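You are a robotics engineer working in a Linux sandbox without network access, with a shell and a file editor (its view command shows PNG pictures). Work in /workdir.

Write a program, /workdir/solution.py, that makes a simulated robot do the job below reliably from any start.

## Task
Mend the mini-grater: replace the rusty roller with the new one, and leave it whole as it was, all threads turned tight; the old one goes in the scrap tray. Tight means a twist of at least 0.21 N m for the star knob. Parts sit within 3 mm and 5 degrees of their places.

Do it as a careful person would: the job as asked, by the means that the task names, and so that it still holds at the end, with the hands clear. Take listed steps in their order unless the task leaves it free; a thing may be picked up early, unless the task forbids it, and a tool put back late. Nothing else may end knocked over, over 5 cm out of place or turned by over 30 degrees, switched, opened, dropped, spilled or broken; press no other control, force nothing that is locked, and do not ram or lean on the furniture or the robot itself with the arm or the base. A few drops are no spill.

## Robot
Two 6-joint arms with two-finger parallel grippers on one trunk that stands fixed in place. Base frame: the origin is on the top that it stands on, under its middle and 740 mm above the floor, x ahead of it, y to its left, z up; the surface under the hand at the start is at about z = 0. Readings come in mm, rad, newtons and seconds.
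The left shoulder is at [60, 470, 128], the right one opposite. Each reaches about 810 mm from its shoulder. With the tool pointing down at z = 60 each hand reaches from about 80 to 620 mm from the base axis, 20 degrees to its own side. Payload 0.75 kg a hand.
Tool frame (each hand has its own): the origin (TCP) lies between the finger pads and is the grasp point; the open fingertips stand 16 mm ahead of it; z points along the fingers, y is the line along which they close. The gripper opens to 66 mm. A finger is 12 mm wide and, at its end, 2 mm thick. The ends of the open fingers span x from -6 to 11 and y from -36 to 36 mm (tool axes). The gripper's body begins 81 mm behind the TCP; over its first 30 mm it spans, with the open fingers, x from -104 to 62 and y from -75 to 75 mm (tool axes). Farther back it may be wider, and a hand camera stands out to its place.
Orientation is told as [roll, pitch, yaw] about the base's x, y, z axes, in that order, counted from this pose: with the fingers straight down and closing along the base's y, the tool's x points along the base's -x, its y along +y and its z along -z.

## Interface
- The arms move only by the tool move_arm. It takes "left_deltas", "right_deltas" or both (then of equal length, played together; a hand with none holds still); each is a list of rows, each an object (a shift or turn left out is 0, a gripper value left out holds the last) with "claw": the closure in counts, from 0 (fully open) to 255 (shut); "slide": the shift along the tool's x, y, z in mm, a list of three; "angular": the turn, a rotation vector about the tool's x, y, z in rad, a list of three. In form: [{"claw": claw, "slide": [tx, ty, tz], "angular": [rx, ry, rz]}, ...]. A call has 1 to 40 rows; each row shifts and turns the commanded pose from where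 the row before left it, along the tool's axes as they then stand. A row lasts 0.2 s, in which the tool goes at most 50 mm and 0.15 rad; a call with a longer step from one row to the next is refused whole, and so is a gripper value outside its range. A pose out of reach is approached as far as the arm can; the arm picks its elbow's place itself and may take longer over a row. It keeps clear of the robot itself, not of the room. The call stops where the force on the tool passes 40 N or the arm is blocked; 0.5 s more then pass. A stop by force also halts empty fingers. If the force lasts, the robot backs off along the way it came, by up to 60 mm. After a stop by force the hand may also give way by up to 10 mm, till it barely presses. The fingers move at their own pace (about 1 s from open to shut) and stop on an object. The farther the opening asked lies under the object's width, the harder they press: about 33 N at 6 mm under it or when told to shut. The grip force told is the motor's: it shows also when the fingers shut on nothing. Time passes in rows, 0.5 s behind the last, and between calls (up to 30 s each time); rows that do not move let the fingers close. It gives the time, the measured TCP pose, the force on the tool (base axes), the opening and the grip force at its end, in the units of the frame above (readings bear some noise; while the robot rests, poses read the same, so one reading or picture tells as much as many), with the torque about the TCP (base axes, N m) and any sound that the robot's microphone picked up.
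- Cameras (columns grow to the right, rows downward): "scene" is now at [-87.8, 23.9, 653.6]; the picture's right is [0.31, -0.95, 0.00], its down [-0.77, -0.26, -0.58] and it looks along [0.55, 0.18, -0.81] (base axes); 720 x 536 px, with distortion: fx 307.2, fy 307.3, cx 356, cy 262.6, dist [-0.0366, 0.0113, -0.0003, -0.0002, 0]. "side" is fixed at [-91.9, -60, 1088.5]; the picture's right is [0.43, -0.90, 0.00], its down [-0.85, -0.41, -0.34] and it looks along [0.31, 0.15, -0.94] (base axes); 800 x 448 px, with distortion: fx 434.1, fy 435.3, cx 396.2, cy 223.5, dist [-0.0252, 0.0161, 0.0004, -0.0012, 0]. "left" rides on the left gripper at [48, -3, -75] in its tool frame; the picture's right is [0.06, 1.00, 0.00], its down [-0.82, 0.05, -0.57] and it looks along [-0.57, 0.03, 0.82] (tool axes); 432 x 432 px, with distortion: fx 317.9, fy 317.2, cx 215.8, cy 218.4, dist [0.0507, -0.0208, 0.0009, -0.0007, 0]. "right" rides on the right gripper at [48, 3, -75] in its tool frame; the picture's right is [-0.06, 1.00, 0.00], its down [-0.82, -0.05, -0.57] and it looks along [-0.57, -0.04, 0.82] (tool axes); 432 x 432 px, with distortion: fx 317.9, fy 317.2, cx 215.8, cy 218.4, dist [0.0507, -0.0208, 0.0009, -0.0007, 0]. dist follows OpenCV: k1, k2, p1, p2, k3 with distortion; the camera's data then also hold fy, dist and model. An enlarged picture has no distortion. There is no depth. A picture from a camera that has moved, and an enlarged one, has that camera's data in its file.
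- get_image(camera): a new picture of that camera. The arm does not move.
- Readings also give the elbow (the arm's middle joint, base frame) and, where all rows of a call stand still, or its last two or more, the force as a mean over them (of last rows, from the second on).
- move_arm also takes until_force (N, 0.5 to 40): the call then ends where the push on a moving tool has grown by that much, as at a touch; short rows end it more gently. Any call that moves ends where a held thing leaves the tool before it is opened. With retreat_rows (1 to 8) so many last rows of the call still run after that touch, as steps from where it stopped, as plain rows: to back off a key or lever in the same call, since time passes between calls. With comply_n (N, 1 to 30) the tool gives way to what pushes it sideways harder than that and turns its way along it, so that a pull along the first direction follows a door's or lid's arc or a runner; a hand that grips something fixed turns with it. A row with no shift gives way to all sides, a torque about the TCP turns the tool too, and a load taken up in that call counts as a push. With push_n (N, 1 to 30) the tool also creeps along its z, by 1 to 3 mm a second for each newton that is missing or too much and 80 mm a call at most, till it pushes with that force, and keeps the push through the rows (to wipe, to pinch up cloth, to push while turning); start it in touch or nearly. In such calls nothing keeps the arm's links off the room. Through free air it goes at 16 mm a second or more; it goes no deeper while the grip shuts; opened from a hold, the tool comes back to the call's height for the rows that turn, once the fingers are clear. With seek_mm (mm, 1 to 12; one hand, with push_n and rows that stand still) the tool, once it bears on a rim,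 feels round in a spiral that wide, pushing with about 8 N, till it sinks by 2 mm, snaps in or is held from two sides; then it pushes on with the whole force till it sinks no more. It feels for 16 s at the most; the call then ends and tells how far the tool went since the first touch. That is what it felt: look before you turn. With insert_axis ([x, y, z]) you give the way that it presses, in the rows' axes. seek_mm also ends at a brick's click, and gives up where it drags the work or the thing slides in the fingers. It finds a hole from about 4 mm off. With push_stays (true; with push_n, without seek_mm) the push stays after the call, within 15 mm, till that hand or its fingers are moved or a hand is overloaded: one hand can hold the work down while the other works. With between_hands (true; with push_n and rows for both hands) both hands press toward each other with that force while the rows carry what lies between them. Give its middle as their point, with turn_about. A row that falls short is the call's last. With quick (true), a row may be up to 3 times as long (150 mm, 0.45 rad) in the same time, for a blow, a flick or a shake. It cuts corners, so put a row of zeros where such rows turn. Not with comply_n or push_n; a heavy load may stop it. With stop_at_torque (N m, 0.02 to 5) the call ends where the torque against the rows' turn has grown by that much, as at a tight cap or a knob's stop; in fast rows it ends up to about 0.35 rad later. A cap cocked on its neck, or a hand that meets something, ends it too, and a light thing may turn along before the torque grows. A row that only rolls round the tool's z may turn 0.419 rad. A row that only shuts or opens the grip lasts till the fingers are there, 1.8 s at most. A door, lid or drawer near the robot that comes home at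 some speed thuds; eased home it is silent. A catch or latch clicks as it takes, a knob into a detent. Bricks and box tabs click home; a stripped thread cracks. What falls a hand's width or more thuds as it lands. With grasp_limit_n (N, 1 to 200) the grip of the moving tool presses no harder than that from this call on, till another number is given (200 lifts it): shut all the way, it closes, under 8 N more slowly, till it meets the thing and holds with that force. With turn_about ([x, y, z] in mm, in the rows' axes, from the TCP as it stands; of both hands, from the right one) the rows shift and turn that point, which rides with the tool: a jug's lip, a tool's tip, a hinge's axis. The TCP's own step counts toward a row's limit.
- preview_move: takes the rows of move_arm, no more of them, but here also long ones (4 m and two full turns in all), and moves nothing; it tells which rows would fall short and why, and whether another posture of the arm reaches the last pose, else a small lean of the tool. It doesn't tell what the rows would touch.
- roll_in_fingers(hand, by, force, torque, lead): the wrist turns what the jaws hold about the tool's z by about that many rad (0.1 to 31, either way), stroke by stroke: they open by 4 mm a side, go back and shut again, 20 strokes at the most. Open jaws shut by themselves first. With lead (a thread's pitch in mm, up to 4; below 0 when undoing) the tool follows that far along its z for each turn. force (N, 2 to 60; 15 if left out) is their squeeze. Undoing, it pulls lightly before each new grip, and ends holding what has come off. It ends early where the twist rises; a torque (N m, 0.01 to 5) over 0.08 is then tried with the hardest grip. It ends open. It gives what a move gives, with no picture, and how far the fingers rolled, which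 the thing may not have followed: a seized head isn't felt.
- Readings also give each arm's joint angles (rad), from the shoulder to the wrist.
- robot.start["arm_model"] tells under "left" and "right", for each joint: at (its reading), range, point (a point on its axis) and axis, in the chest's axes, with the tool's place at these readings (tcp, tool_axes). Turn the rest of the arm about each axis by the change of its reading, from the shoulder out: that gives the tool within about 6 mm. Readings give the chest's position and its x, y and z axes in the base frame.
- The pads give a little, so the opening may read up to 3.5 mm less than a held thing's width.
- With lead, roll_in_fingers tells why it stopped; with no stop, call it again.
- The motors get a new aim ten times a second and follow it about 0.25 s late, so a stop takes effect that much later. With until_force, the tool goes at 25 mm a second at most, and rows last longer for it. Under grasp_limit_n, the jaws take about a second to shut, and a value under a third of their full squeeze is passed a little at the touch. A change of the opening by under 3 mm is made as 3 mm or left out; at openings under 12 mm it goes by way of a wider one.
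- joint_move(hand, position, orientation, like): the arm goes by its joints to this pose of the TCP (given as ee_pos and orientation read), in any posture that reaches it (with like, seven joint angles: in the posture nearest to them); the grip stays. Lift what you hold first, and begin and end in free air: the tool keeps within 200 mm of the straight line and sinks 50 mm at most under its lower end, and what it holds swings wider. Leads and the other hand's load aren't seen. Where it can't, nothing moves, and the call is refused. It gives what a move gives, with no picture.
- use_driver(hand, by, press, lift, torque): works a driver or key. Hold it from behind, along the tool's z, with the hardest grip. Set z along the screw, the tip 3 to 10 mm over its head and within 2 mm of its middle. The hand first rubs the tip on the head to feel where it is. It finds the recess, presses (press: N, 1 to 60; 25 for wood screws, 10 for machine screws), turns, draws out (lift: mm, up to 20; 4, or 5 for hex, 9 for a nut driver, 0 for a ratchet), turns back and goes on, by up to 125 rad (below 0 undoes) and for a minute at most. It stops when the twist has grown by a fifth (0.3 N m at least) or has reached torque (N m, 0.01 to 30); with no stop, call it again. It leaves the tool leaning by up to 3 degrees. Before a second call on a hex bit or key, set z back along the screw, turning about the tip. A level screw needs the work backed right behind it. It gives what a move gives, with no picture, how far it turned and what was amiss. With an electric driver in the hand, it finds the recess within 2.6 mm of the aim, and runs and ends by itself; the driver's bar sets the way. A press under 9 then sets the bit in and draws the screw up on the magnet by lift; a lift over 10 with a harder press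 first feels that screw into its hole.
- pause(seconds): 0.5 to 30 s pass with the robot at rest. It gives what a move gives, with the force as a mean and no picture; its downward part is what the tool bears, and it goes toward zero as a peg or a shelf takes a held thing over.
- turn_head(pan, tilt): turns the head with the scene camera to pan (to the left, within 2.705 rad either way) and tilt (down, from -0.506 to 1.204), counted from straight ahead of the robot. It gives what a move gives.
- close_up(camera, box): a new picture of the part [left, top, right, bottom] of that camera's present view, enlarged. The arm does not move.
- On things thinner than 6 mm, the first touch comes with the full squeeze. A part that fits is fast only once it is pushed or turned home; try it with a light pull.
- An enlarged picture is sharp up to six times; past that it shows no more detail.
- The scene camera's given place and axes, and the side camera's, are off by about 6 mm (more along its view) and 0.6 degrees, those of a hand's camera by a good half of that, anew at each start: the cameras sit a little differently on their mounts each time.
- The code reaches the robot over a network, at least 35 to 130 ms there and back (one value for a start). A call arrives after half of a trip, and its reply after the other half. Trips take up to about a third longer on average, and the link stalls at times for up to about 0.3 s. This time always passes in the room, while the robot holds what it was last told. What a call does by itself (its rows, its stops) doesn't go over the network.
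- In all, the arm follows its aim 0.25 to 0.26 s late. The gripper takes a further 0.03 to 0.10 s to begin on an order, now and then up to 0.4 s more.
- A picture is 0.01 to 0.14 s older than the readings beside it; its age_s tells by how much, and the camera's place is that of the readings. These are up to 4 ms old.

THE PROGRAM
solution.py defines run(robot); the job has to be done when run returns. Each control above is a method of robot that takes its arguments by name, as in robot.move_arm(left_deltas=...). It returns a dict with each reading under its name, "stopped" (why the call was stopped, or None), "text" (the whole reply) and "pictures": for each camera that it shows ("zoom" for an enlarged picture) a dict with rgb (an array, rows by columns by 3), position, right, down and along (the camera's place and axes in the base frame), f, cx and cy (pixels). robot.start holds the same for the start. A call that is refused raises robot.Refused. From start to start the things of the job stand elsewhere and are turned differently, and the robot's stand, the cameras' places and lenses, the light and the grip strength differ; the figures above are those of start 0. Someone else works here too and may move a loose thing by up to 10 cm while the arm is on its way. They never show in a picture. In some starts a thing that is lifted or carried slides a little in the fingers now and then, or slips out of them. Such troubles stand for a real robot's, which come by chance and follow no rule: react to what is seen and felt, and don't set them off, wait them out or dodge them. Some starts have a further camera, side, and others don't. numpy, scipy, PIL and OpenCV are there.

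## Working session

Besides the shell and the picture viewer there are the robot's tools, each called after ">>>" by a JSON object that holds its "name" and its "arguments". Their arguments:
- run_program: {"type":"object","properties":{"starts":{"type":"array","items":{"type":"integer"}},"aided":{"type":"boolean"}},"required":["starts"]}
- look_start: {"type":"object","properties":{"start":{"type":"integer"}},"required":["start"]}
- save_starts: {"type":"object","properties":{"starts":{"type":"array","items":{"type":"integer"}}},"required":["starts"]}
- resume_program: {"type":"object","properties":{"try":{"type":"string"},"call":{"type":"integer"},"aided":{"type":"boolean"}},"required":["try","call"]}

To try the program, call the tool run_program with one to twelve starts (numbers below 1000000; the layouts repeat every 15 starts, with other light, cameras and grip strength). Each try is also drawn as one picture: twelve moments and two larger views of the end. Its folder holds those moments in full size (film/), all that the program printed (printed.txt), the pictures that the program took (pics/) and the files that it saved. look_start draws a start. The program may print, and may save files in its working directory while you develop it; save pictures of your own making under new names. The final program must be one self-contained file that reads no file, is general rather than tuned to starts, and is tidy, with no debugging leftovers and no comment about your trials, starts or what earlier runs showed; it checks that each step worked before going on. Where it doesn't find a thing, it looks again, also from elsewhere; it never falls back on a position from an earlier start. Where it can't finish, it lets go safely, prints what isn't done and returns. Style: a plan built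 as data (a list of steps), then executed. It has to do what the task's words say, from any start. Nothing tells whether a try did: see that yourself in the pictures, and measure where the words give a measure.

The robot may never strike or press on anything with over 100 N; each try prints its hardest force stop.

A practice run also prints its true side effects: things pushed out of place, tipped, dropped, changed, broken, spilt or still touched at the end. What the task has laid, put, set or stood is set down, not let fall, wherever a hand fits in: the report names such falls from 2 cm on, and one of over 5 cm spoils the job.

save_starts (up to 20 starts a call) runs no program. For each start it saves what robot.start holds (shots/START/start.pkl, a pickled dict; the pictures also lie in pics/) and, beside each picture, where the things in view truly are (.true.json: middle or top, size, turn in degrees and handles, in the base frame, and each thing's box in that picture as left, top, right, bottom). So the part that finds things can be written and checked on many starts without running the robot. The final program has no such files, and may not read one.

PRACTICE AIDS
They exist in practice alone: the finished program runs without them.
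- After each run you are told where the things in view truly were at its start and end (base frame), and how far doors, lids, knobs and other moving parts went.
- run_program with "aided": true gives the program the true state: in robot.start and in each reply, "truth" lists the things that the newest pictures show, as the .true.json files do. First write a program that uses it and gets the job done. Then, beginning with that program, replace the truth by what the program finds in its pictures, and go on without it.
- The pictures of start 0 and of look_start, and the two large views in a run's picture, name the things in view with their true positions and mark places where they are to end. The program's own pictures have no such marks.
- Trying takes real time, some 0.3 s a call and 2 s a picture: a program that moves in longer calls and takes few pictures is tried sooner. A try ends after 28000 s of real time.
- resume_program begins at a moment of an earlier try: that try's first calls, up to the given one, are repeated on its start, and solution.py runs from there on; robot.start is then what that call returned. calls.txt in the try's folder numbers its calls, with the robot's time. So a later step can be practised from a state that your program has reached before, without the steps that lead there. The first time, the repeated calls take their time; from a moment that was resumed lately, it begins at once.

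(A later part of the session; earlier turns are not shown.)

```bash
cd /workdir; cat dev/e_cell.py dev/f_find.py
```

```text
# ---------------------------------------------------------------- what stands on the table

THREAD = 7.0          # a knob rises this far before it leaves its thread
STROKE = 60 * DEG     # the wrist turns a knob this far between two grips
TIGHT = 0.3           # N m beyond free running: safely over the 0.21 asked for
APPROACH = 36.0       # the hand looks from this far above where it grips
WORKPLACE = np.array([[30.0, -680.0], [540.0, 680.0]])   # corners of the part of the table that the hands reach


def lattice(xs, ys, z):
    return [(x, y, z) for x in xs for y in ys]


class Thing:
    """Something on the table. T is its pose as last seen, and sure tells whether it is thought to be there still.

    paint: points that show each of its colours; foot: how far its origin lies above what it rests on;
    period: the turn after which it looks the same."""

    mounted, tilts = False, (0,)

    def __init__(self, name, shape, paint=None, foot=0.0, period=180):
        self.name, self.shape, self.paint, self.foot, self.period = name, shape, paint or {}, foot, period * DEG
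        self.bulk, self.T, self.sure = shape.bulk(), None, False
        self.radius = np.linalg.norm(self.bulk[:, :2], axis=1).max()

    def resting(self, rotation):
        """The thing, turned like that, on the plane z = 0."""
        upright = rotation[2, 2] > 0.99
        return pose([0, 0, self.foot if upright else -(self.bulk @ rotation[2]).min()], rotation)

    def settled(self, T):
        """A fitted pose without the slight tilt that only the fit lends it."""
        return flat(T[:3, 3], heading(T, 1) - np.pi / 2) if tilt(T) < 6 * DEG else T

    def seen_at(self, T):
        self.T, self.sure = self.settled(T), True

    def twins(self, T):
        """Other poses in which it looks much the same as at T."""
        return []

    def spin(self, T):
        """Covariance of a turn about its own axis that nothing keeps it from."""
        return np.zeros((6, 6))

    def tint(self, view, T, shifts=np.zeros((1, 3))):
        """How well the view shows the thing's colours where it would stand at T, shifted by each of the shifts."""
        if not self.paint:
            return np.full(len(shifts), 0.5)
        return np.hstack([view.likeness(colour, apply(T, points) + shifts[:, None]) for colour, points in self.paint.items()]).mean(1)


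class Part(Thing):
    """A part of the grater.

    seat: its origin in the grater; entry: how far above that it meets the grater; hold: the TCP's height above its
    origin; width: the opening at which it is gripped; opening: that with which the fingers come and go;
    aside, rise: from its seat to the middle of its play along the grater, and up to where nothing holds it;
    tolerance: how far off its seat it may seem to be."""

    aside, rise, tolerance = 0.0, 0.0, 3.5

    def __init__(self, name, shape, seat, entry, hold, width, opening, **looks):
        super().__init__(name, shape, **looks)
        self.seat, self.entry, self.hold, self.width, self.opening = flat(seat), entry, hold, width, opening
        self.mounted, self.grip = True, None

    def grips(self):
        """The ways to take it, each as its pose in the tool's frame."""
        return [inv(tool([0, 0, self.hold], yaw * DEG)) for yaw in (-90, 90)]


class Roller(Part):
    aside, tolerance = -0.7, 2.6

    def __init__(self, name, colour):
        paint = {colour: lattice((-8, 8), (-24, -4, 14), 8), "yellow": lattice((-9, 0, 9), (35,), 11)}
        super().__init__(name, roller_shape(), (0, 0, 74), 14, 4, 41.3, 54, paint=paint, foot=21.25, period=360)

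    def settled(self, T):
        across = unit(np.cross(T[:3, 1], UP))
        return pose(T[:3, 3], np.column_stack([across, T[:3, 1], np.cross(across, T[:3, 1])]))

    def twins(self, T):
        return [T @ flat([0, -8.75, 0], np.pi)]

    def grips(self):
        return [inv(tool([0, y, self.hold], yaw * DEG, lean * DEG)) for y in (-18, -3, 12) for lean in range(-30, 31, 6) for yaw in (-90, 90)]


class Knob(Part):
    rise, tilts = THREAD, (0, 43, 90, 180)

    def __init__(self, name, side):
        paint = {"black": lattice((-8, 0, 8), (-8, 0, 8), 15)}
        super().__init__(name, knob_shape(), (0, side * STUD, 93), 15, 21, 31.3, 46, paint=paint, period=60)
        self.strokes = 0

    def spin(self, T):
        axis = np.r_[0, 0, 0, T[:3, 2]]
        return np.outer(axis, axis) * (20 * DEG) ** 2

    def across(self, T, yaw, lean, depth):
        """The tool with the star of the knob at T between its pads, that far ahead of the TCP."""
        return tool(apply(T, [0, 0, 14.7]), yaw, lean) @ pose([-TIP_X, 0, -depth])

    def grips(self):
        """Straight from above if it stands upright; else across its axis, with the tool leaning."""
        standing = abs(self.T[2, 2]) > 0.98
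        yaws = np.arange(0, 360, 30) * DEG if standing else heading(self.T, 2) + np.array([0, np.pi])
        leaning = [self.across(self.T, yaw, lean * DEG, depth)
                   for yaw in yaws for lean in range(-48, 49, 16 if standing else 8) for depth in (8, 14)]
        straight = [inv(tool([0, 0, self.hold], yaw * DEG)) for yaw in range(0, 360, 15)] if tilt(self.T) < 25 * DEG else []
        return straight + [inv(T) @ self.T for T in leaning if tilt(self.T) > 25 * DEG or tilt(T) < 179 * DEG]


def parts():
    return [Knob("left knob", 1), Knob("right knob", -1),
            Part("hopper", hopper_shape(), (0, 0, SEAT + 10), 17, 66, 51.5, OPEN),
            Part("clamp", clamp_shape(), (0, 0, SEAT), 27, 16.3, 55.4, OPEN, paint={"red": lattice((-16, 16), (-90, -55, 55, 90), 10)}),
            Roller("rusty roller", "rust"), Roller("new roller", "white")]


def furnishings():
    green = lattice((-40,), (-100, -60, 60, 100), 25) + lattice((120,), (-105, 105), 25) + lattice((94,), (-55, 25), 94)
    return [Thing("grater", frame_shape(), {"green": green}, -BOARD, 360),
            Thing("board", board_shape(), {"beige": lattice((-150, 150), range(-400, 401, 200), 0)}),
            Thing("tray", tray_shape(), {"blue": lattice((-25, 25), (-55, 0, 55), 15)}),
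            Thing("roller rest", rest_shape(), {"wood": lattice((-20, 20), (-50, 0, 50), 5), "beige": lattice((-42, 42), (-70, 70), 0)})]


class Relief:
    """How high the things stand over each spot of the table."""

    CELL, CORNER, SIZE = 3.0, np.array([-150.0, -800.0]), (320, 534)

    def __init__(self, things):
        heights = np.full(self.SIZE, -100, np.float32)
        for thing in things:
            points = apply(thing.T, thing.bulk)
            low, high = self.cells(points.min(0) - 5), self.cells(points.max(0) + 5)
            grid = np.mgrid[low[0]:high[0] + 1, low[1]:high[1] + 1].reshape(2, -1).T
            above = np.column_stack([grid * self.CELL + self.CORNER, np.full(len(grid), 400.0)])
            entry = thing.shape.entry(apply(inv(thing.T), above), np.tile(-400 * thing.T[2, :3], (len(grid), 1)))
            np.maximum.at(heights, tuple(grid.T), 400 * (1 - np.minimum(entry, 1.25)))
            np.maximum.at(heights, tuple(self.cells(points).T), points[:, 2])
        self.widened = {0: heights}

    def cells(self, points):
        return np.clip(np.round((points[..., :2] - self.CORNER) / self.CELL).astype(int), 0, np.array(self.SIZE) - 1)

    def heights(self, points, margin=0):
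        """The greatest height of what stands within the margin of each point."""
        if margin not in self.widened:
            disc = cv2.getStructuringElement(cv2.MORPH_ELLIPSE, (2 * round(margin / self.CELL) + 1,) * 2)
            self.widened[margin] = cv2.dilate(self.widened[0], disc)
        cells = self.cells(points)
        return self.widened[margin][cells[..., 0], cells[..., 1]]

    def headroom(self, points, margin):
        return float((points[:, 2] - self.heights(points, margin)).min())

    def clearance(self, points):
        """How far the points stay clear of the things, up to 24 mm; below 0 where they meet one."""
        for margin in (24, 18, 12, 9, 6, 3, 0):
            if self.headroom(points, margin) > min(margin, 10):
                return margin
        return -10


class Cell:
    """The robot and what it knows of the table."""

    def __init__(self, robot):
        self.hands, self.head = [Hand(robot, "left"), Hand(robot, "right")], Head(robot)
        self.Refused = robot.Refused
        self.frame, self.board, self.tray, self.rest = furnishings()
        self.parts = {part.name: part for part in parts()}
        self.parts["new roller"].mounted = False

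    def things(self, without=()):
        """All that is known to stand on the board or on the grater."""
        for part in self.parts.values():
            if part.mounted and self.frame.T is not None:
                part.T = self.frame.T @ part.seat
        return [thing for thing in (self.frame, self.tray, self.rest, *self.parts.values())
                if thing.T is not None and not self.holder(thing) and thing not in without]

    def assembled(self):
        """The frame and what is mounted on it, save the knobs: those may be turned any way."""
        return [self.frame] + [part for part in self.parts.values() if part.mounted and not isinstance(part, Knob)]

    def assembly(self):
        shape = Shape().join(self.frame.shape)
        for part in self.assembled()[1:]:
            shape.join(part.shape, part.seat)
        return shape

    def holder(self, thing):
        return next((hand for hand in self.hands if hand.load is thing), None)

    def free_pose(self, part):
        """The part's pose on the grater when nothing holds it there."""
        return self.frame.T @ nudged(part.seat, [0, part.aside, part.rise])

    def ground(self, points):
        """The height of the board or the table under these points."""
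        if self.board.T is None:
            return np.full(points.shape[:-1], BOARD)
        return BOARD * np.all(np.abs((points[..., :2] - self.board.T[:2, 3]) @ self.board.T[:2, :2]) < np.add(BOARD_HALF, 2), -1)

    # -- getting about

    def home(self, hand):
        return tool([300, hand.side * 330, 280], -hand.side * 30 * DEG)

    def travel(self, hand, T, width=None):
        """Takes the hand to T, with the other one out of the way."""
        for other in self.hands:
            if other is not hand:
                self.withdraw(other)
        self.route(hand, T, width)

    def withdraw(self, hand):
        if norm(gap(hand.pose, self.home(hand))[:3]) > 30:
            self.route(hand, self.home(hand))

    def route(self, hand, T, width=None):
        """Takes the hand to T: straight up, across as low as the things allow, and straight down."""
        relief, start = Relief(self.things()), hand.pose
        points = gripper_bulk(max(hand.width, width or 0))
        if hand.load:
            points = np.vstack([points, apply(hand.load.grip, hand.load.bulk)])
        first, last = hand.q, hand.joints_for(T)
        shares = np.linspace(0, 1, 2 + int(norm(gap(T, start)[:2]) / 10 + np.abs(last - first).max() / 0.1))
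        path = [pose(start[:3, 3] + s * gap(T, start)[:3], hand.modelled(first + s * (last - first), hand.errors)[:3, :3]) for s in shares]
        swept = [apply(P, points) for P in path]
        lifts = np.array([max(0.0, 14 - relief.headroom(body, 15), BOARD + 8 - body[:, 2].min()) for body in swept])
        if len(path) <= 3:
            lifts[:] = 0
        corners, k = [0], 0
        while k < len(path) - 1:
            k = max(j for j in range(k + 1, len(path))
                    if np.all(lifts[k:j + 1] < np.interp(shares[k:j + 1], shares[[k, j]], lifts[[k, j]]) + 3))
            corners.append(k)
        stops = [raised(path[k], lifts[k]) for k in corners if lifts[k] > 2]
        log("   travel", hand.name, start[:3, 3], *[P[:3, 3] for P in stops], T[:3, 3])
        for P in stops + [T]:
            hand.move(P, width=width)

    # -- seeing

    def view(self, camera, subject=(), around=None):
        """A picture of a hand's or the head's camera, in which all but the subject is known to stand in the way."""
        view = camera.view(around)
        view.screens += [(thing.shape, thing.T) for thing in self.things(subject) if thing.sure or thing.mounted]
        for hand in self.hands:
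            if hand is not camera:
                view.screens.append((gripper_screen(hand.width), hand.pose))
            if hand.load and hand.load not in subject:
                view.screens.append((hand.load.shape, hand.pose @ hand.load.grip))
        return view

    def take_bearings(self, hand):
        return hand.take_bearings(self.assembly(), self.frame.T, self.view(hand, self.assembled()))

    def sight(self, hand, thing, off=4.0, turned=3.0):
        """Looks for a thing near its last pose; gives the pose in which it is seen, or None."""
        view = self.view(hand, [thing], apply(thing.T, thing.bulk))
        prior = np.linalg.inv(leeway(off, off, off / 2, turned / 1.5, turned / 1.5, turned) + thing.spin(thing.T))
        fit = search(thing.shape, thing.T, [view], prior)
        log("   sight", thing.name, round(fit.score, 2), fit.count, round(view.share(thing.shape, fit.T), 2), round(thing.tint(view, fit.T)[0], 2), show6(gap(fit.T, thing.T)))
        return fit.T if fit.score > 0.57 and fit.count > 30 else None

    def check_grip(self, hand):
        """Makes sure that the part is still between the fingers, and measures how it sits there."""
        part = hand.load
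        if not hand.holds():
            raise Trouble(f"the {part.name} is not in the fingers")
        T = hand.pose @ part.grip
        view = self.view(hand, [part], apply(T, part.bulk))
        lever = hand.carried(T) @ np.kron(np.eye(2), hand.pose[:3, :3])
        fits = []
        for slid in (1, 3):
            play = leeway(2.5 * slid, 0.6, 2.5 * slid, 2 if isinstance(part, Knob) else 0.6, 3 * slid, 0.5)
            fits.append(search(part.shape, T, [view], np.linalg.inv(lever @ play @ lever.T + part.spin(T))))
        fit = fits[int(fits[1].score > fits[0].score + 0.03)]
        log("   grip", part.name, hand.width, [round(f.score, 2) for f in fits], fit.count, show6(gap(inv(hand.pose) @ fit.T, part.grip)))
        if fit.score < 0.5:
            raise Trouble(f"the {part.name} is not seen in the fingers")
        part.grip = inv(hand.pose) @ fit.T

    def cross_check(self, hand):
        """Measures with the head's camera how the held part stands to the grater, whose studs it may hide from the hand's."""
        part, T = hand.load, hand.pose @ hand.load.grip
        around = np.vstack([apply(T, part.bulk), apply(self.frame.T, lattice((-50, 25), (-115, 115), 20))])
        view = self.view(self.head, self.assembled() + [part], around)
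        others = view.screens
        view.screens = others + [(part.shape, T)]
        grater = search(self.assembly(), self.frame.T, [view], spread(2, 2, 1, 0.2, 0.2, 0.4))
        view.T = self.frame.T @ inv(grater.T) @ view.T
        view.screens = others + [(self.assembly(), self.frame.T)]
        fit = refine(part.shape, T, [view], spread(0.6, 0.8, 0.6, 0.3, 0.2, 0.2))
        log("   cross", round(grater.score, 2), show6(gap(grater.T, self.frame.T)), round(fit.score, 2), fit.count, show6(gap(fit.T, T)))
        if min(grater.score, fit.score) > 0.55 and fit.count > 40:
            part.grip = inv(hand.pose) @ fit.T


# ---------------------------------------------------------------- finding things

def guesses(cell, thing, view, area):
    """The likeliest poses of a thing within the area, by its colours and edges in the view."""
    pitch = np.clip(thing.radius / 5, 4, 10)
    places = np.mgrid[area[0, 0]:area[1, 0] + 1:pitch, area[0, 1]:area[1, 1] + 1:pitch].reshape(2, -1).T
    places = np.column_stack([places, cell.ground(places)])
    relief = Relief([other for other in cell.things([thing]) if isinstance(thing, Part) and (other.sure or other.mounted)])
    blur = int(np.clip(2 * round(0.6 * pitch * view.f / view.project(places.mean(0))[1]), 4, 16))
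    chosen = []
    for angle in thing.tilts:
        options = []
        for yaw in np.arange(0, 2 * np.pi if angle % 180 else thing.period, 1.2 * pitch / thing.radius):
            rest = thing.resting(rot([0, 0, yaw]) @ rot([angle * DEG, 0, 0]))
            probes = apply(rest, thing.bulk[::len(thing.bulk) // 40]) + places[:, None]
            shifts = places + np.outer((relief.heights(probes) - probes[..., 2]).max(1).clip(0), UP)
            tints = thing.tint(view, rest, shifts) - 0.15 * (shifts[:, 2] > BOARD + 8)
            likely = np.argsort(-tints)[:400 if thing.paint else None]
            middle = shifts[likely[0]] if thing.paint else shifts.mean(0)
            steps = np.column_stack([shifts[likely] - middle, np.zeros((len(likely), 3))])
            merits = rank(thing.shape, nudged(rest, middle), view, steps, blur) + 0.4 * tints[likely]
            options += [(merits[k], nudged(rest, shifts[likely[k]])) for k in np.argsort(-merits)[:8]]
        distinct = []
        for _, T in sorted(options, key=lambda option: -option[0]):
            if len(distinct) < 5 and all(norm(gap(T, P)[:2]) + thing.radius * abs(wrap(gap(T, P)[5], thing.period)) > 4 * pitch for P in distinct):
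                distinct.append(T)
        chosen += distinct
    return chosen


def find(cell, camera, thing, area, made_of=()):
    """Looks for a thing within the area, then closer at the best guesses; gives its pose, or None."""
    def fit_in(view, T, off):
        aloft = isinstance(thing, Part) and apply(T, thing.bulk)[:, 2].min() > BOARD + 8
        sunk, tilted = (7, 12) if aloft else (2, 5) if isinstance(thing, Part) else (1, 0.3)
        loose = leeway(off, off, sunk, tilted, tilted, off / thing.radius / DEG) + thing.spin(T) + camera.doubt_at(T)
        fit = search(thing.shape, T, [view], np.linalg.inv(loose), tries=1500, keep=3)
        shown = min(1.0, 1.25 * view.share(thing.shape, fit.T))
        return shown * fit.score + (1 - shown) * 0.3 + 0.4 * thing.tint(view, fit.T)[0], fit

    subject = [thing, *made_of]
    wide = cell.view(camera, subject, lattice(area[:, 0], area[:, 1], 0) + lattice(area[:, 0], area[:, 1], 100))
    starts = guesses(cell, thing, wide, area) + ([cell.free_pose(thing)] if isinstance(thing, Part) else [])
    rough = sorted((fit_in(wide, T, 7) for T in starts), key=lambda option: -option[0])
    close, seen_at = [], None
    for merit, fit in rough[:2 * len(thing.tilts)]:
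        if merit >= rough[0][0] - 0.2:
            if seen_at is None or norm(gap(fit.T, seen_at)[:3]) > 25:
                view, seen_at = cell.view(camera, subject, apply(fit.T, thing.bulk)), fit.T
            close += [fit_in(view, T, 3) for T in (fit.T, *thing.twins(fit.T))]
    log("   find", thing.name, np.array([m for m, _ in rough[:5]]), *[np.array((m, f.score, f.count, tilt(f.T) / DEG)) for m, f in close])
    merit, fit = max(close, key=lambda option: option[0])
    return fit.T if merit > 0.82 and fit.score > 0.55 else None


def area_round(T, reach):
    return np.clip([T[:2, 3] - reach, T[:2, 3] + reach], *WORKPLACE)


def locate_grater(cell):
    """Finds the grater with the head's camera; the first time, that also tells how the camera sits."""
    grater = Thing("grater", cell.assembly(), cell.frame.paint, cell.frame.foot, 360)
    if cell.frame.T is not None:
        view = cell.view(cell.head, cell.assembled(), apply(cell.frame.T, grater.bulk))
        fit = search(grater.shape, cell.frame.T, [view], spread(5, 5, 0.3, 0.1, 0.1, 2))
        log("   grater", round(fit.score, 2), show6(gap(fit.T, cell.frame.T)))
        if fit.score > 0.6:
            cell.frame.seen_at(raised(fit.T, -fit.T[2, 3]))
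            return
    for pan in (0.0, 0.4, -0.4):
        cell.head.turn(pan)
        T = find(cell, cell.head, grater, WORKPLACE, cell.assembled())
        if T is not None:
            cell.frame.seen_at(raised(T, -T[2, 3]))
            cell.head.learn(cell.frame.T @ inv(T))
            return
    raise Trouble("the grater is not found")


def lookouts(cell, thing):
    """Cameras and areas in which to look for a thing: the head's camera first, then the hands' from above."""
    middles = [flat([x, y, 0]) for x, y in ((320, -450), (320, -270), (320, -90), (320, 90), (320, 270), (320, 450), (130, -130), (130, 130))]
    if thing.T is not None:
        yield cell.head, area_round(thing.T, 140)
        middles = sorted(middles + [flat(np.clip(thing.T[:3, 3], [220, -500, 0], [420, 500, 0]))], key=lambda T: norm(gap(T, thing.T)[:2]))
    if cell.board.T is not None:
        corners = apply(cell.board.T, cell.board.bulk)[:, :2]
        yield cell.head, np.clip([corners.min(0), corners.max(0)], *WORKPLACE)
    yield cell.head, WORKPLACE
    for middle in middles:
        yield cell.head, area_round(middle, 170)
    for middle in middles:
        hand = cell.hands[int(middle[1, 3] < 0)]
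        for yaw in (-90, 0):
            T = middle @ tool([0, 0, 240], hand.side * yaw * DEG) @ pose([90, 0, 0])
            if hand.radius(T) > 170 and hand.chain.reaches(T):
                cell.travel(hand, T)
                yield hand, area_round(middle, 130)


def spot(cell, camera, thing, area):
    """Finds a thing within the area and notes its pose, turned as nearly as may be as it was; tells whether it did."""
    T = find(cell, camera, thing, area)
    if T is not None:
        turn = heading(cell.frame.T if thing.T is None else thing.T, 1) - heading(T, 1)
        thing.seen_at(T @ flat([0, 0, 0], turn - wrap(turn, thing.period)))
    return T is not None


def locate(cell, thing):
    if not any(spot(cell, camera, thing, area) for camera, area in lookouts(cell, thing)):
        raise Trouble(f"the {thing.name} is not found")


def has_moved(cell, thing):
    """Whether the head's camera shows that the thing is no longer where it was."""
    view = cell.view(cell.head, [thing], apply(thing.T, thing.bulk))
    prior = np.linalg.inv(leeway(3, 3, 1.5, 1.5, 1.5, 3 / thing.radius / DEG) + thing.spin(thing.T))
    fit = search(thing.shape, thing.T, [view], prior, tries=1500, keep=3)
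    log("   still", thing.name, round(fit.score, 2), fit.count, show6(gap(fit.T, thing.T)))
    return view.share(thing.shape, thing.T) > 0.4 and (fit.score < 0.6 or norm(gap(fit.T, thing.T)[:3]) > 7)


def look_round(cell):
    """Takes the hands out of the head's view and finds out where the grater and all loose things are now."""
    for hand in cell.hands:
        cell.withdraw(hand)
    locate_grater(cell)
    loose = [thing for thing in cell.things([cell.frame]) if not thing.mounted]
    for thing in loose:
        thing.sure = thing.sure and not has_moved(cell, thing)
    for thing in loose:
        if thing is cell.rest and not thing.sure:
            spot(cell, cell.head, thing, area_round(thing.T, 140))
        elif not thing.sure:
            locate(cell, thing)
```

```bash
cd /workdir; cat dev/g_work.py
```

```text
# ---------------------------------------------------------------- choosing hands, grips and places

def ease(hand, T, lift):
    """How comfortably the hand works at T and that far above it: 0 at the limit of its reach, 1 well within."""
    try:
        postures = [hand.joints_for(P) for P in (T, raised(T, lift))]
    except Trouble:
        return 0.0
    ranges = hand.chain.range
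    spare = min(min(q[2] - 0.5, 3 * (np.ptp(ranges, axis=1) / 2 - np.abs(q - ranges.mean(1))).min() - 0.4) for q in postures)
    return float(np.clip(spare / 0.4, 0, 1))


def stays_above(T, bulk, ground):
    """Whether the gripper at T is above the ground: its fingertips just so, its body with room to spare."""
    return np.all(apply(T, bulk)[:, 2] + np.clip(bulk[:, 2] / 10, -8, 1) > ground)


def room_for(cell, relief, T, bulk):
    """How far the gripper at T stays clear of the things; below 0 where it meets one, or the ground."""
    return relief.clearance(apply(T, bulk)) if stays_above(T, bulk, cell.ground(apply(T, bulk))) else -10


def nearest_hand(cell, T):
    return min(cell.hands, key=lambda hand: hand.radius(T))


def knob_pose(cell, hand, part, turn):
    """The tool at a mounted knob, turned from where the fingers stand beside the hopper."""
    return cell.free_pose(part) @ tool([0, 0, part.hold], -hand.side * 90 * DEG + turn)


def delivery(cell, hand, part, grip, target):
    """The tool's pose with the part at the target, or None if that grip won't do for it."""
    T = target @ inv(grip)
    if isinstance(part, Knob):
        return knob_pose(cell, hand, part, 0) if tilt(T) > 172 * DEG and hand is nearest_hand(cell, target) else None
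    return T if isinstance(part, Roller) or tilt(T) > 168 * DEG else None


def stance(part, grip):
    """How a part in that grip is put down with the fingers closing along y: as upright as a lean of the tool allows."""
    held = DOWNWARD @ grip[:3, :3]
    angle = next((angle for angle in part.tilts if tilt(held) < (angle + 52) * DEG), 0) * DEG
    goal = np.array([np.copysign(np.sin(angle), held[0, 2]), 0, np.cos(angle)])
    return part.resting(rot(unit(np.cross(held[:, 2], goal)) * np.arccos(np.clip(held[:, 2] @ goal, -1, 1))) @ held)


def grip_options(cell, part, target, without=()):
    """Merit, hand and grip for each way to take the part.

    Those with which it can go straight to the target come first, then those with which it can be set more upright."""
    relief, bulk, options = Relief(cell.things([part, *without])), gripper_bulk(part.opening), []
    body = apply(part.T, part.bulk)
    lying = raised(part.T, max(0.0, (cell.ground(body) - body[:, 2]).max()))
    for grip in part.grips():
        T, parked = lying @ inv(grip), stance(part, grip)
        room, gain = room_for(cell, relief, T, bulk), tilt(part.T) - tilt(parked)
        if room < 0 or tilt(T) < 125 * DEG or gain < -10 * DEG or not stays_above(parked @ inv(grip), bulk, 0):
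            continue
        for hand in cell.hands:
            comfort = ease(hand, T, APPROACH + 30 * isinstance(part, Roller)) if hand.radius(T) > 150 else 0
            if comfort == 0:
                continue
            end = None if target is None else delivery(cell, hand, part, grip, target)
            end_room = 18 if end is None or isinstance(part, Knob) else room_for(cell, relief, end, bulk)
            end_comfort = 0 if end is None or end_room < 0 else ease(hand, end, APPROACH + 30 * isinstance(part, Roller))
            ends, spare = ([T, end], min(room, end_room)) if end_comfort else ([T], room)
            facing = min(unit(hand.chain.shoulder[:2] - P[:2, 3]) @ unit(P[:2, 0]) for P in ends)
            lean = (2 * (np.pi - tilt(T)) + np.pi - tilt(parked @ inv(grip))) / DEG
            merit = (np.sqrt(min(comfort, end_comfort or 1)) + 0.8 * np.sqrt(min(spare, 18) / 18) + 0.1 * facing - lean / 200
                     - norm(inv(grip)[:3, 3] - [0, 0, part.hold]) / 200 - max(hand.radius(P) for P in ends) / 1000)
            use = 2 if end_comfort else 1.5 * (gain > 30 * DEG)
            options.append((merit + use * (0.2 if room < 3 else 1), hand, grip))
    return sorted(options, key=lambda option: -option[0])


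def best_spot(cell, hand, part, grip, others):
    """The free spot on the board nearest to the part's seat where the hand can put it down among the others.

    A knob that can't be put upright yet gets the room for the grip that will turn it further."""
    relief, home = Relief(others), cell.frame.T @ part.seat
    needed = Relief([thing for thing in others if thing is cell.tray or (isinstance(thing, Roller) and not thing.mounted)])
    parked, tools = stance(part, grip), [inv(grip)]
    if tilt(parked) > 25 * DEG:
        tools.append(inv(parked) @ part.across(parked, 0, 48 * DEG if tilt(parked) > 135 * DEG else 0, 8))
    fingers = np.vstack([apply(P, gripper_bulk(part.opening)) for P in tools])
    berth = 48 if np.ptp(part.bulk[:, 2]) > 60 else 21
    options = []
    for turn in range(-150, 181, 30) if isinstance(part, Knob) else (0, 90, -90, 180):
        level = flat([0, 0, 0], (turn - hand.side * 90) * DEG) @ parked
        extent = np.abs(apply(level, part.bulk)).max(0) + 8
        for x in np.arange(extent[0] - BOARD_HALF[0], BOARD_HALF[0] - extent[0], 8):
            for y in np.arange(extent[1] - BOARD_HALF[1], BOARD_HALF[1] - extent[1], 12):
                T = cell.board.T @ nudged(level, [x, y, 0])
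                if 230 < hand.radius(T) < 520:
                    behind = gap(T, home)[0] / 10 * (berth > 40)
                    options.append((48 - behind - norm((T - home)[:2, 3]) / 8 - abs(turn) / 10, T))
    best = -np.inf, None
    for bound, T in sorted(options, key=lambda option: -option[0]):
        body = apply(T, part.bulk)
        if bound <= best[0]:
            break
        if relief.headroom(body * [1, 1, 0], 12) > 0:
            room = min(relief.clearance(body), relief.clearance(apply(T, fingers)) + 6)
            merit = bound - 2 * (24 - room) - 40 * (needed.headroom(body * [1, 1, 0], berth) < 0)
            if room >= 12 and merit > best[0] and all(ease(hand, T @ P, 60) > 0.5 for P in tools):
                best = merit, T
    if best[1] is None:
        raise Trouble(f"there is no free spot for the {part.name}")
    return best[1]


def choose_spot(cell, hand, keep_clear=()):
    """Where to put the held part by; a knob leaves room for the large parts that come off after it."""
    part, others = hand.load, cell.things() + list(keep_clear)
    for later in (cell.parts["hopper"], cell.parts["clamp"]):
        if isinstance(part, Knob) and later.mounted and cell.parts["rusty roller"].mounted:
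            ghost, taker = Thing(later.name, later.shape), nearest_hand(cell, later.T)
            ghost.T = best_spot(cell, taker, later, inv(tool([0, 0, later.hold], -taker.side * 90 * DEG)), others)
            others.append(ghost)
    return best_spot(cell, hand, part, part.grip, others)


# ---------------------------------------------------------------- handling the parts

def above_seat(cell, part, T):
    """How far the part at T is above its seat on the grater; infinite if it is somewhere else."""
    miss = gap(T, cell.frame.T @ part.seat)
    return miss[2] if norm(miss[:2]) < 10 and miss[2] > -10 else np.inf


def lift(cell, hand, part, T):
    """Shuts the fingers on the part at T, lifts it clear and measures how it sits in them; tells whether it came."""
    hand.fingers(0)
    start, was_mounted = hand.pose, part.mounted
    if abs(hand.width - part.width) > 4:
        hand.fingers(part.opening)
        part.sure = False
        raise Trouble(f"the fingers missed the {part.name}")
    part.grip = inv(start) @ T
    part.grip[1, 3] -= apply(part.grip, part.bulk.mean(0))[1]
    hand.load, part.mounted = part, False
    if not hand.draw(max(12, part.entry + 6 - above_seat(cell, part, T))):
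        hand.lower(start, 0)
        hand.load, part.mounted = None, was_mounted
        hand.fingers(part.opening)
        return False
    cell.check_grip(hand)
    return True


def approach(cell, hand, part, grip):
    """Brings the open fingers over the part; tells whether it is there, and still there at a second look."""
    cell.travel(hand, raised(part.T @ inv(grip), APPROACH), part.opening)
    if part.mounted:
        if not cell.take_bearings(hand):
            raise Trouble("the grater is not seen where it stood")
        return True
    for off, turned, limit in ((5, 5, 14), (3, 3, 3.5)):
        T = cell.sight(hand, part, off, turned)
        if T is None or norm(gap(T, part.T)[:3]) > limit or abs(tilt(part.settled(T)) - tilt(part.T)) > 14 * DEG:
            part.sure = spot(cell, hand, part, area_round(part.T, 50))
            if not part.sure:
                raise Trouble(f"the {part.name} is not where it was")
            return False
        if isinstance(part, Knob):
            T = T @ flat([0, 0, 0], -rotvec(inv(part.T) @ T)[2])
        part.seen_at(T)
        if off == 5:
            hand.move(raised(part.T @ inv(grip), APPROACH - 8), within=2)
    return True


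def make_room(cell, part, target):
    """Puts by the loose part that keeps the hands from this one."""
    for other in sorted(cell.things([part]), key=lambda other: norm(gap(other.T, part.T)[:2])):
        if isinstance(other, Part) and not other.mounted and other.name != "rusty roller" and grip_options(cell, other, None):
            options = grip_options(cell, part, target, [other])
            if options:
                ghost = Thing("gripper", gripper_screen(part.opening))
                ghost.T = part.T @ inv(options[0][2])
                hand = pick(cell, other)
                return set_down(cell, hand, choose_spot(cell, hand, [ghost]))
    part.sure = False
    raise Trouble(f"no hand gets at the {part.name}")


def pick(cell, part, target=None):
    """Takes a part that is loose, or mounted but free; gives the hand that holds it."""
    for _ in range(4):
        options = grip_options(cell, part, target)
        if not options:
            make_room(cell, part, target)
            continue
        merit, hand, grip = options[0]
        log("   grip choice", part.name, hand.name, round(merit, 2), len(options), round(180 - tilt(part.T @ inv(grip)) / DEG), round(tilt(part.T) / DEG), inv(grip)[:3, 3])
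        if approach(cell, hand, part, grip):
            hand.arrive(part.T @ inv(grip), 0.6 if part.mounted else 1.0)
            if not lift(cell, hand, part, part.T):
                raise Trouble(f"the {part.name} does not come off")
            return hand
    raise Trouble(f"the {part.name} can't be taken")


def let_go(cell, hand):
    """Opens the fingers and rises from the part."""
    part = hand.load
    part.seen_at(hand.pose @ part.grip)
    hand.load = None
    hand.fingers(part.opening)
    hand.move(raised(hand.pose, APPROACH), pace=8)


def set_down(cell, hand, T):
    """Puts the held part down gently at T."""
    part = hand.load
    cell.travel(hand, raised(T @ inv(part.grip), 30))
    cell.check_grip(hand)
    if isinstance(part, Knob):
        T = T @ flat([0, 0, 0], rotvec(inv(T) @ hand.pose @ part.grip)[2])
    hand.move(raised(T @ inv(part.grip), 10), pace=8, within=3)
    if hand.lower(T @ inv(part.grip), 18) > 7:
        raise Trouble(f"something is in the way of the {part.name}")
    let_go(cell, hand)
    T = cell.sight(hand, part)
    if T is not None:
        part.seen_at(T)
    elif not spot(cell, hand, part, area_round(part.T, 50)):
        part.sure = False
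        raise Trouble(f"the {part.name} did not stay where it was put")


def fetch(cell, part, target):
    """Gets the part into a hand so that it can go to the target, if need be by way of a free spot; gives the hand."""
    for _ in range(6):
        hand = cell.holder(part) or pick(cell, part, target)
        end = delivery(cell, hand, part, part.grip, target)
        if end is not None and ease(hand, end, APPROACH) > 0:
            if isinstance(part, Knob) or Relief(cell.things()).clearance(apply(end, gripper_bulk(part.width))) >= 0:
                return hand
        set_down(cell, hand, choose_spot(cell, hand))
    raise Trouble(f"the {part.name} can't be taken the right way")


def line_up_over(cell, hand, engaged):
    """Brings the held part over the grater so that sinking by the shoulder leads it to that pose."""
    part = hand.load
    hand.move(hand.hover(engaged @ inv(part.grip), 13), pace=8, within=3)
    hand.line_up(engaged @ inv(part.grip), part.grip[:3, 3], within=1.0)
    cell.take_bearings(hand)
    cell.check_grip(hand)
    if not isinstance(part, (Knob, Roller)):
        cell.cross_check(hand)
    hand.line_up(engaged @ inv(part.grip), part.grip[:3, 3])


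def seat(cell, hand, target):
    """Leads the held part onto the grater and down to the target."""
    part = hand.load
    entry = part.entry - above_seat(cell, part, target)
    cell.travel(hand, raised(target @ inv(part.grip), entry + 25))
    cell.take_bearings(hand)
    cell.check_grip(hand)
    for aside in ((0, 0), (0, 0), (0, 0.8), (0, -0.8), (0.8, 0), (-0.8, 0)):
        engaged = nudged(target, [*aside, entry - 4])
        line_up_over(cell, hand, engaged)
        for beyond in (1, 4):
            above = gap(hand.pose @ part.grip, engaged)[2]
            if above > 1 and hand.push < 12:
                hand.sink(above + beyond)
                log("   sink", show6(gap(hand.pose @ part.grip, engaged)), round(hand.push, 1))
        if gap(hand.pose @ part.grip, engaged)[2] < 1.5:
            cell.check_grip(hand)
            if hand.lower(target @ inv(part.grip), 4) < 4:
                return
        log("   not in", show6(gap(hand.pose @ part.grip, target)))
        if not hand.draw(entry + 8 - gap(hand.pose @ part.grip, target)[2]):
            break
        cell.check_grip(hand)
        if delivery(cell, hand, part, part.grip, target) is None:
            break
    raise Trouble(f"the {part.name} does not go on")


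def stand_at_knob(cell, hand, part):
    """Brings the open fingers round a mounted knob; gives the posture in the middle of a stroke."""
    T = knob_pose(cell, hand, part, 0)
    cell.travel(hand, raised(T, 22), part.opening)
    if not cell.take_bearings(hand):
        raise Trouble("the grater is not seen where it stood")
    hand.arrive(T)
    return hand.q.copy()


def regrip(cell, hand, part, q, angle):
    """Opens the fingers, turns them to that angle and mends the hand's place if it has drifted."""
    hand.twist(q, np.linspace(hand.twist_angle(q), angle, 4)[1:], part.opening)
    miss = gap(hand.read, hand.chain.forward(np.r_[q[:5], hand.q[5]])[0])
    if norm(miss[:2]) > 1.5 or abs(miss[2]) > 3.5:
        hand.arrive(knob_pose(cell, hand, part, angle))
        q[:5] = hand.q[:5]


def unscrew(cell, part):
    """Turns a knob off its stud and lifts it; gives the hand that holds it."""
    hand = nearest_hand(cell, part.T)
    for due in (40, 46, 58, 82):
        q = stand_at_knob(cell, hand, part)
        while part.strokes < due:
            part.strokes += 1
            regrip(cell, hand, part, q, -STROKE / 2)
            hand.twist(q, np.linspace(-STROKE / 2, STROKE / 2, 4)[1:], 0)
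            if hand.stopped or abs(hand.width - part.width) > 4:
                raise Trouble(f"the fingers lost the {part.name}")
        if lift(cell, hand, part, flat(cell.free_pose(part)[:3, 3], heading(hand.pose))):
            return hand
    raise Trouble(f"the {part.name} does not come off")


def tighten(cell, hand, part):
    """Turns a mounted knob down its stud till it is tight."""
    q, running = stand_at_knob(cell, hand, part), [0.1]
    for stroke in range(60):
        regrip(cell, hand, part, q, STROKE / 2)
        angle = hand.twist(q, np.linspace(STROKE / 2, -STROKE / 2, 9)[1:], 0, stop_at_torque=0.12)
        if abs(hand.width - part.width) > 4:
            raise Trouble(f"the fingers lost the {part.name}")
        idle = np.median(running)
        running.append(hand.moment[2])
        if hand.stopped or hand.moment[2] > idle + 0.1:
            log("   stroke", stroke, round(angle / DEG), hand.moment[2], idle)
            for angle in np.arange(angle, -STROKE / 2, -2.5 * DEG):
                hand.twist(q, [angle] * 4)
                log("      ", round(angle / DEG), hand.moment[2], round((hand.twist_angle(q) - angle) / DEG, 1))
                if hand.moment[2] > idle + TIGHT:
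                    hand.relax()
                    hand.fingers(part.opening)
                    hand.move(raised(hand.pose, 25), pace=8)
                    return
    raise Trouble(f"the {part.name} does not get tight")
```

```bash
cd /workdir; cat dev/h_plan.py dev/z_run.py dev/y1.py dev/dbg.py dev/mk.sh
```

```text
# ---------------------------------------------------------------- the steps of the plan

def survey(cell):
    look_round(cell)
    for thing in (cell.board, cell.tray, cell.parts["new roller"]):
        locate(cell, thing)
    spot(cell, cell.head, cell.rest, WORKPLACE)


def calibrate(cell):
    for hand in cell.hands:
        side = hand.side
        cell.travel(hand, tool([330, side * 260, 200], -side * 60 * DEG))
        if not hand.find_mount():
            raise Trouble(f"the {hand.name} hand's camera does not see its fingers")
        along, seen = np.clip(120 - side * cell.frame.T[1, 3], 100, 240), 0
        for x, y, z, yaw in ((-20, along, 240, 20), (0, along + 30, 200, 120), (0, along, 200, 90)):
            cell.travel(hand, cell.frame.T @ tool([x, side * y, z], -side * yaw * DEG))
            seen += cell.take_bearings(hand)
        if seen < 2:
            raise Trouble(f"the {hand.name} hand's camera does not see the grater")


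def take_off(cell, name):
    part = cell.parts[name]
    hand = cell.holder(part)
    if not hand and not part.mounted and Relief([cell.frame]).headroom(apply(part.T, part.bulk) * [1, 1, 0], 6) > 0:
        return
    hand = hand or (unscrew(cell, part) if isinstance(part, Knob) and part.mounted else pick(cell, part))
    set_down(cell, hand, choose_spot(cell, hand))


def in_tray(cell, part):
    points = apply(inv(cell.tray.T) @ part.T, part.bulk)
    return not cell.holder(part) and np.all(np.abs(points[:, :2]) < (45, 75)) and points[:, 2].max() < 54


def scrap(cell, name):
    def bed():
        turn = heading(part.T, 1) - heading(cell.tray.T, 1)
        return cell.tray.T @ flat([0, 0, TRAY_FLOOR + part.foot], turn - wrap(turn, np.pi))

    part = cell.parts[name]
    if in_tray(cell, part):
        return
    hand = fetch(cell, part, bed())
    for _ in range(2):
        cell.travel(hand, raised(bed(), 50) @ inv(part.grip))
        T = cell.sight(hand, cell.tray, 6, 3)
        if T is None or norm(gap(T, cell.tray.T)[:2]) > 15:
            cell.tray.sure = False
            raise Trouble("the tray is not where it was")
        cell.tray.seen_at(raised(T, BOARD - T[2, 3]))
    set_down(cell, hand, bed())
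    if not in_tray(cell, part):
        raise Trouble(f"the {name} does not lie in the tray")


def check_seat(cell, hand, part, target):
    """Makes sure that a part, just let go of at the target, sits in its place."""
    cell.take_bearings(hand)
    part.T = target
    T = cell.sight(hand, part, 3, 2)
    if T is None:
        part.sure = False
        raise Trouble(f"the {part.name} is not seen in its place")
    part.seen_at(T)
    miss = gap(part.T, target @ flat([0, -part.aside, 0]))
    if norm(miss[:2]) > part.tolerance or abs(miss[2]) > 3 or norm(miss[3:5]) > 5 * DEG:
        raise Trouble(f"the {part.name} does not sit in its place")


def put_on(cell, name):
    part = cell.parts[name]
    target = cell.free_pose(part)
    hand = fetch(cell, part, target)
    if isinstance(part, Knob):
        target = flat(target[:3, 3], heading(knob_pose(cell, hand, part, STROKE / 2) @ part.grip))
    seat(cell, hand, target)
    if isinstance(part, Knob):
        hand.twist(hand.q.copy(), -np.arange(1, 4) * STROKE / 3)
    let_go(cell, hand)
    check_seat(cell, hand, part, target)
    part.mounted = True


def screw_tight(cell, name):
    part = cell.parts[name]
    hand = nearest_hand(cell, part.T)
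    tighten(cell, hand, part)
    check_seat(cell, hand, part, cell.frame.T @ part.seat)


def clear_away(cell):
    for hand in cell.hands:
        cell.travel(hand, cell.home(hand), OPEN)


def inspect(cell):
    look_round(cell)
    scrap(cell, "rusty roller")
    clear_away(cell)


PLAN = [
    ("find the grater", look_round),
    ("calibrate the arms on the grater", calibrate),
    ("find the board, the tray and the new roller", survey),
    ("take off the left knob", take_off, "left knob"),
    ("take off the right knob", take_off, "right knob"),
    ("take off the hopper", take_off, "hopper"),
    ("take off the clamp", take_off, "clamp"),
    ("lay the rusty roller in the scrap tray", scrap, "rusty roller"),
    ("put in the new roller", put_on, "new roller"),
    ("put on the clamp", put_on, "clamp"),
    ("put on the hopper", put_on, "hopper"),
    ("put on the left knob", put_on, "left knob"),
    ("turn the left knob tight", screw_tight, "left knob"),
    ("put on the right knob", put_on, "right knob"),
    ("turn the right knob tight", screw_tight, "right knob"),
    ("look the work over with the hands clear", inspect),
]
ATTEMPTS = 6


# ---------------------------------------------------------------- carrying out the plan

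def back_off(cell, hand):
    """Takes the push out of the hand, and the hand up from whatever it is at."""
    if hand.load:
        hand.relax()
    elif hand.squeeze > 5:
        hand.fingers(min(OPEN, max(46, hand.width + 12)))
    if hand.pose[2, 3] < 220:
        hand.move(raised(hand.pose, 45), pace=8)


def recover(cell):
    """After a step has gone wrong: takes the hands up and away, and finds out where all loose things are now."""
    for hand in cell.hands:
        back_off(cell, hand)
    if cell.frame.T is not None:
        look_round(cell)


def put_by(cell, hand):
    set_down(cell, hand, choose_spot(cell, hand))


def put_down_here(cell, hand):
    hand.lower(hand.pose, hand.pose[2, 3])
    let_go(cell, hand)


def give_up(cell):
    """Puts down what the hands still hold and takes them clear, as far as that can be done."""
    for hand in sorted(cell.hands, key=lambda hand: hand.load is None):
        for measure in (put_by, put_down_here):
            if hand.load:
                works(cell, measure, hand)
        works(cell, back_off, hand)
    works(cell, clear_away)


def works(cell, step, *arguments):
    """Carries out a step; tells whether it worked, and prints why if it didn't."""
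    try:
        step(cell, *arguments)
    except (Trouble, cell.Refused) as trouble:
        print(f"Trouble: {trouble}.")
        return False
    return True


def run(robot):
    cell = Cell(robot)
    for index, (label, step, *arguments) in enumerate(PLAN):
        if not any((attempt == 0 or works(cell, recover)) and works(cell, step, *arguments) for attempt in range(ATTEMPTS)):
            give_up(cell)
            print("Not done: " + "; ".join(entry[0] for entry in PLAN[index:]) + ".")
            return
        print(f"Done: {label}.")
import traceback
def run(robot):
    robot=Proxy(robot); s=restore(robot) or dict(cell=Cell(robot),i=0); cell=s['cell']; cell.Refused=robot.Refused
    for label,step,*args in PLAN[s['i']:]:
        for attempt in range(ATTEMPTS):
            if (not s.get('trouble') or works(cell,recover)) and works(cell,step,*args): s['trouble']=False; break
            log('TROUBLE',label); s['trouble']=True; checkpoint(s,'trouble')
            keep('head',None,robot.close_up(camera='scene',box=[130,170,590,400])['pictures']['zoom'])
        else:
            log('GAVE UP',label); give_up(cell); break
        s['i']+=1; checkpoint(s,label)
    log('\n'*3+' '*2600+'end')


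import pickle,glob,os
np.set_printoptions(precision=2,suppress=True,linewidth=170)
def show6(v): return np.round(np.r_[v[:3],v[3:]/DEG],2)
def log(*a): print(*a,flush=True)
_n=[0]; NOTE={}; LAST={}
def truth(r,name):
    t=r['truth']; t=t['things'] if isinstance(t,dict) else t
    return [x for x in t if x['name']==name and 'centre' in x]
def keep(kind,hand,picture):
    _n[0]+=1
    d=dict(pic=picture,note=dict(NOTE),kind=kind,truth=LAST.get('reply',{}).get('truth'),call=LAST.get('n'))
    if hand is not None: d.update(h=hand.name,read=hand.read,pose=hand.pose,mount=hand.mount,w=hand.width,q=hand.q)
    pickle.dump(d,open('v%03d.pkl'%_n[0],'wb'))
    cv2.imwrite('v%03d.jpg'%_n[0],np.ascontiguousarray(picture['rgb'][...,::-1]),[1,92])
class Proxy:
    def __init__(s,r): s._r=r; s.start=r.start; s.Refused=r.Refused; LAST['n']=0; LAST['reply']=r.start
    def __getattr__(s,k):
        f=getattr(s._r,k)
        def g(**a):
            r=f(**a); LAST['n']+=1; LAST['reply']=r
            if 'left_ee_pos' in r: LAST['moved']=r; LAST['m']=LAST['n']
            if 'left_ee_pos' in r:
                t=r.get('truth') or []; t=t['things'] if isinstance(t,dict) else t
                snd=[l for l in r['text'].split('\n') if 'sound' in l.lower() or 'heard' in l.lower()]
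                with open('trace.txt','a') as fo: print(LAST['n'],r['time_s'],k,*[(h[0],r[h+'_ee_pos'],r[h+'_width'],r[h+'_gripper_force']) for h in ('left','right') if h+'_deltas' in a],r['stopped'] or '',*snd,file=fo)
            return r
        return g
class _P(pickle.Pickler):
    def persistent_id(s,o):
        if isinstance(o,Proxy): return ('robot',)
        if isinstance(o,type) and o.__name__=='Refused': return ('g','Trouble')
        if (isinstance(o,type) or type(o).__name__=='function') and globals().get(getattr(o,'__name__',None)) is o and o.__module__==Proxy.__module__: return ('g',o.__name__)
class _U(pickle.Unpickler):
    def persistent_load(s,p): return s.robot if p[0]=='robot' else globals()[p[1]]
def _key(r): return '%.1f_%s'%(r['time_s'],'_'.join('%.1f'%v for v in list(r['left_ee_pos'])+list(r['right_ee_pos'])))
def checkpoint(state,label):
    os.makedirs('/workdir/ckpt',exist_ok=True)
    r=LAST.get('moved',{}); log('== call',LAST.get('m'),'t',r.get('time_s'),'v',_n[0],label)
    if 'left_ee_pos' in r:
        with open('/workdir/ckpt/%s.pkl'%_key(r),'wb') as f: _P(f).dump((state,LAST['m']))
def restore(robot):
    if robot.start['time_s']<=0: return None
    num=lambda k: np.array([float(x) for x in k.split('_')])
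    best=min(glob.glob('/workdir/ckpt/*.pkl'),key=lambda f:(round(float(np.abs((num(os.path.basename(f)[:-4])-num(_key(robot.start)))*[5,1,1,1,1,1,1]).sum()),2),-os.path.getmtime(f)))
    log('restore',best,_key(robot.start))
    with open(best,'rb') as f:
        u=_U(f); u.robot=robot; state,LAST['n']=u.load()
    upgrade(state['cell']); return state
def upgrade(cell):
    old=[cell.frame,cell.board,cell.tray,cell.rest]+list(cell.parts.values()); new=furnishings()+parts()
    for o,n in zip(old,new):
        for k in ('T','mounted','grip','strokes'):
            if hasattr(o,k): setattr(n,k,getattr(o,k))
        n.sure=getattr(o,'sure',True)
        for h in cell.hands:
            if h.load is o: h.load=n
    cell.frame,cell.board,cell.tray,cell.rest=new[:4]; cell.parts={p.name:p for p in new[4:]}; cell.head.seated=True
#!/bin/bash
# usage: mk.sh main.py  -> solution.py (dev build)
cd /workdir; cat dev/[a-h]_*.py dev/dbg.py "$@" > solution.py; python3 -m py_compile solution.py
```

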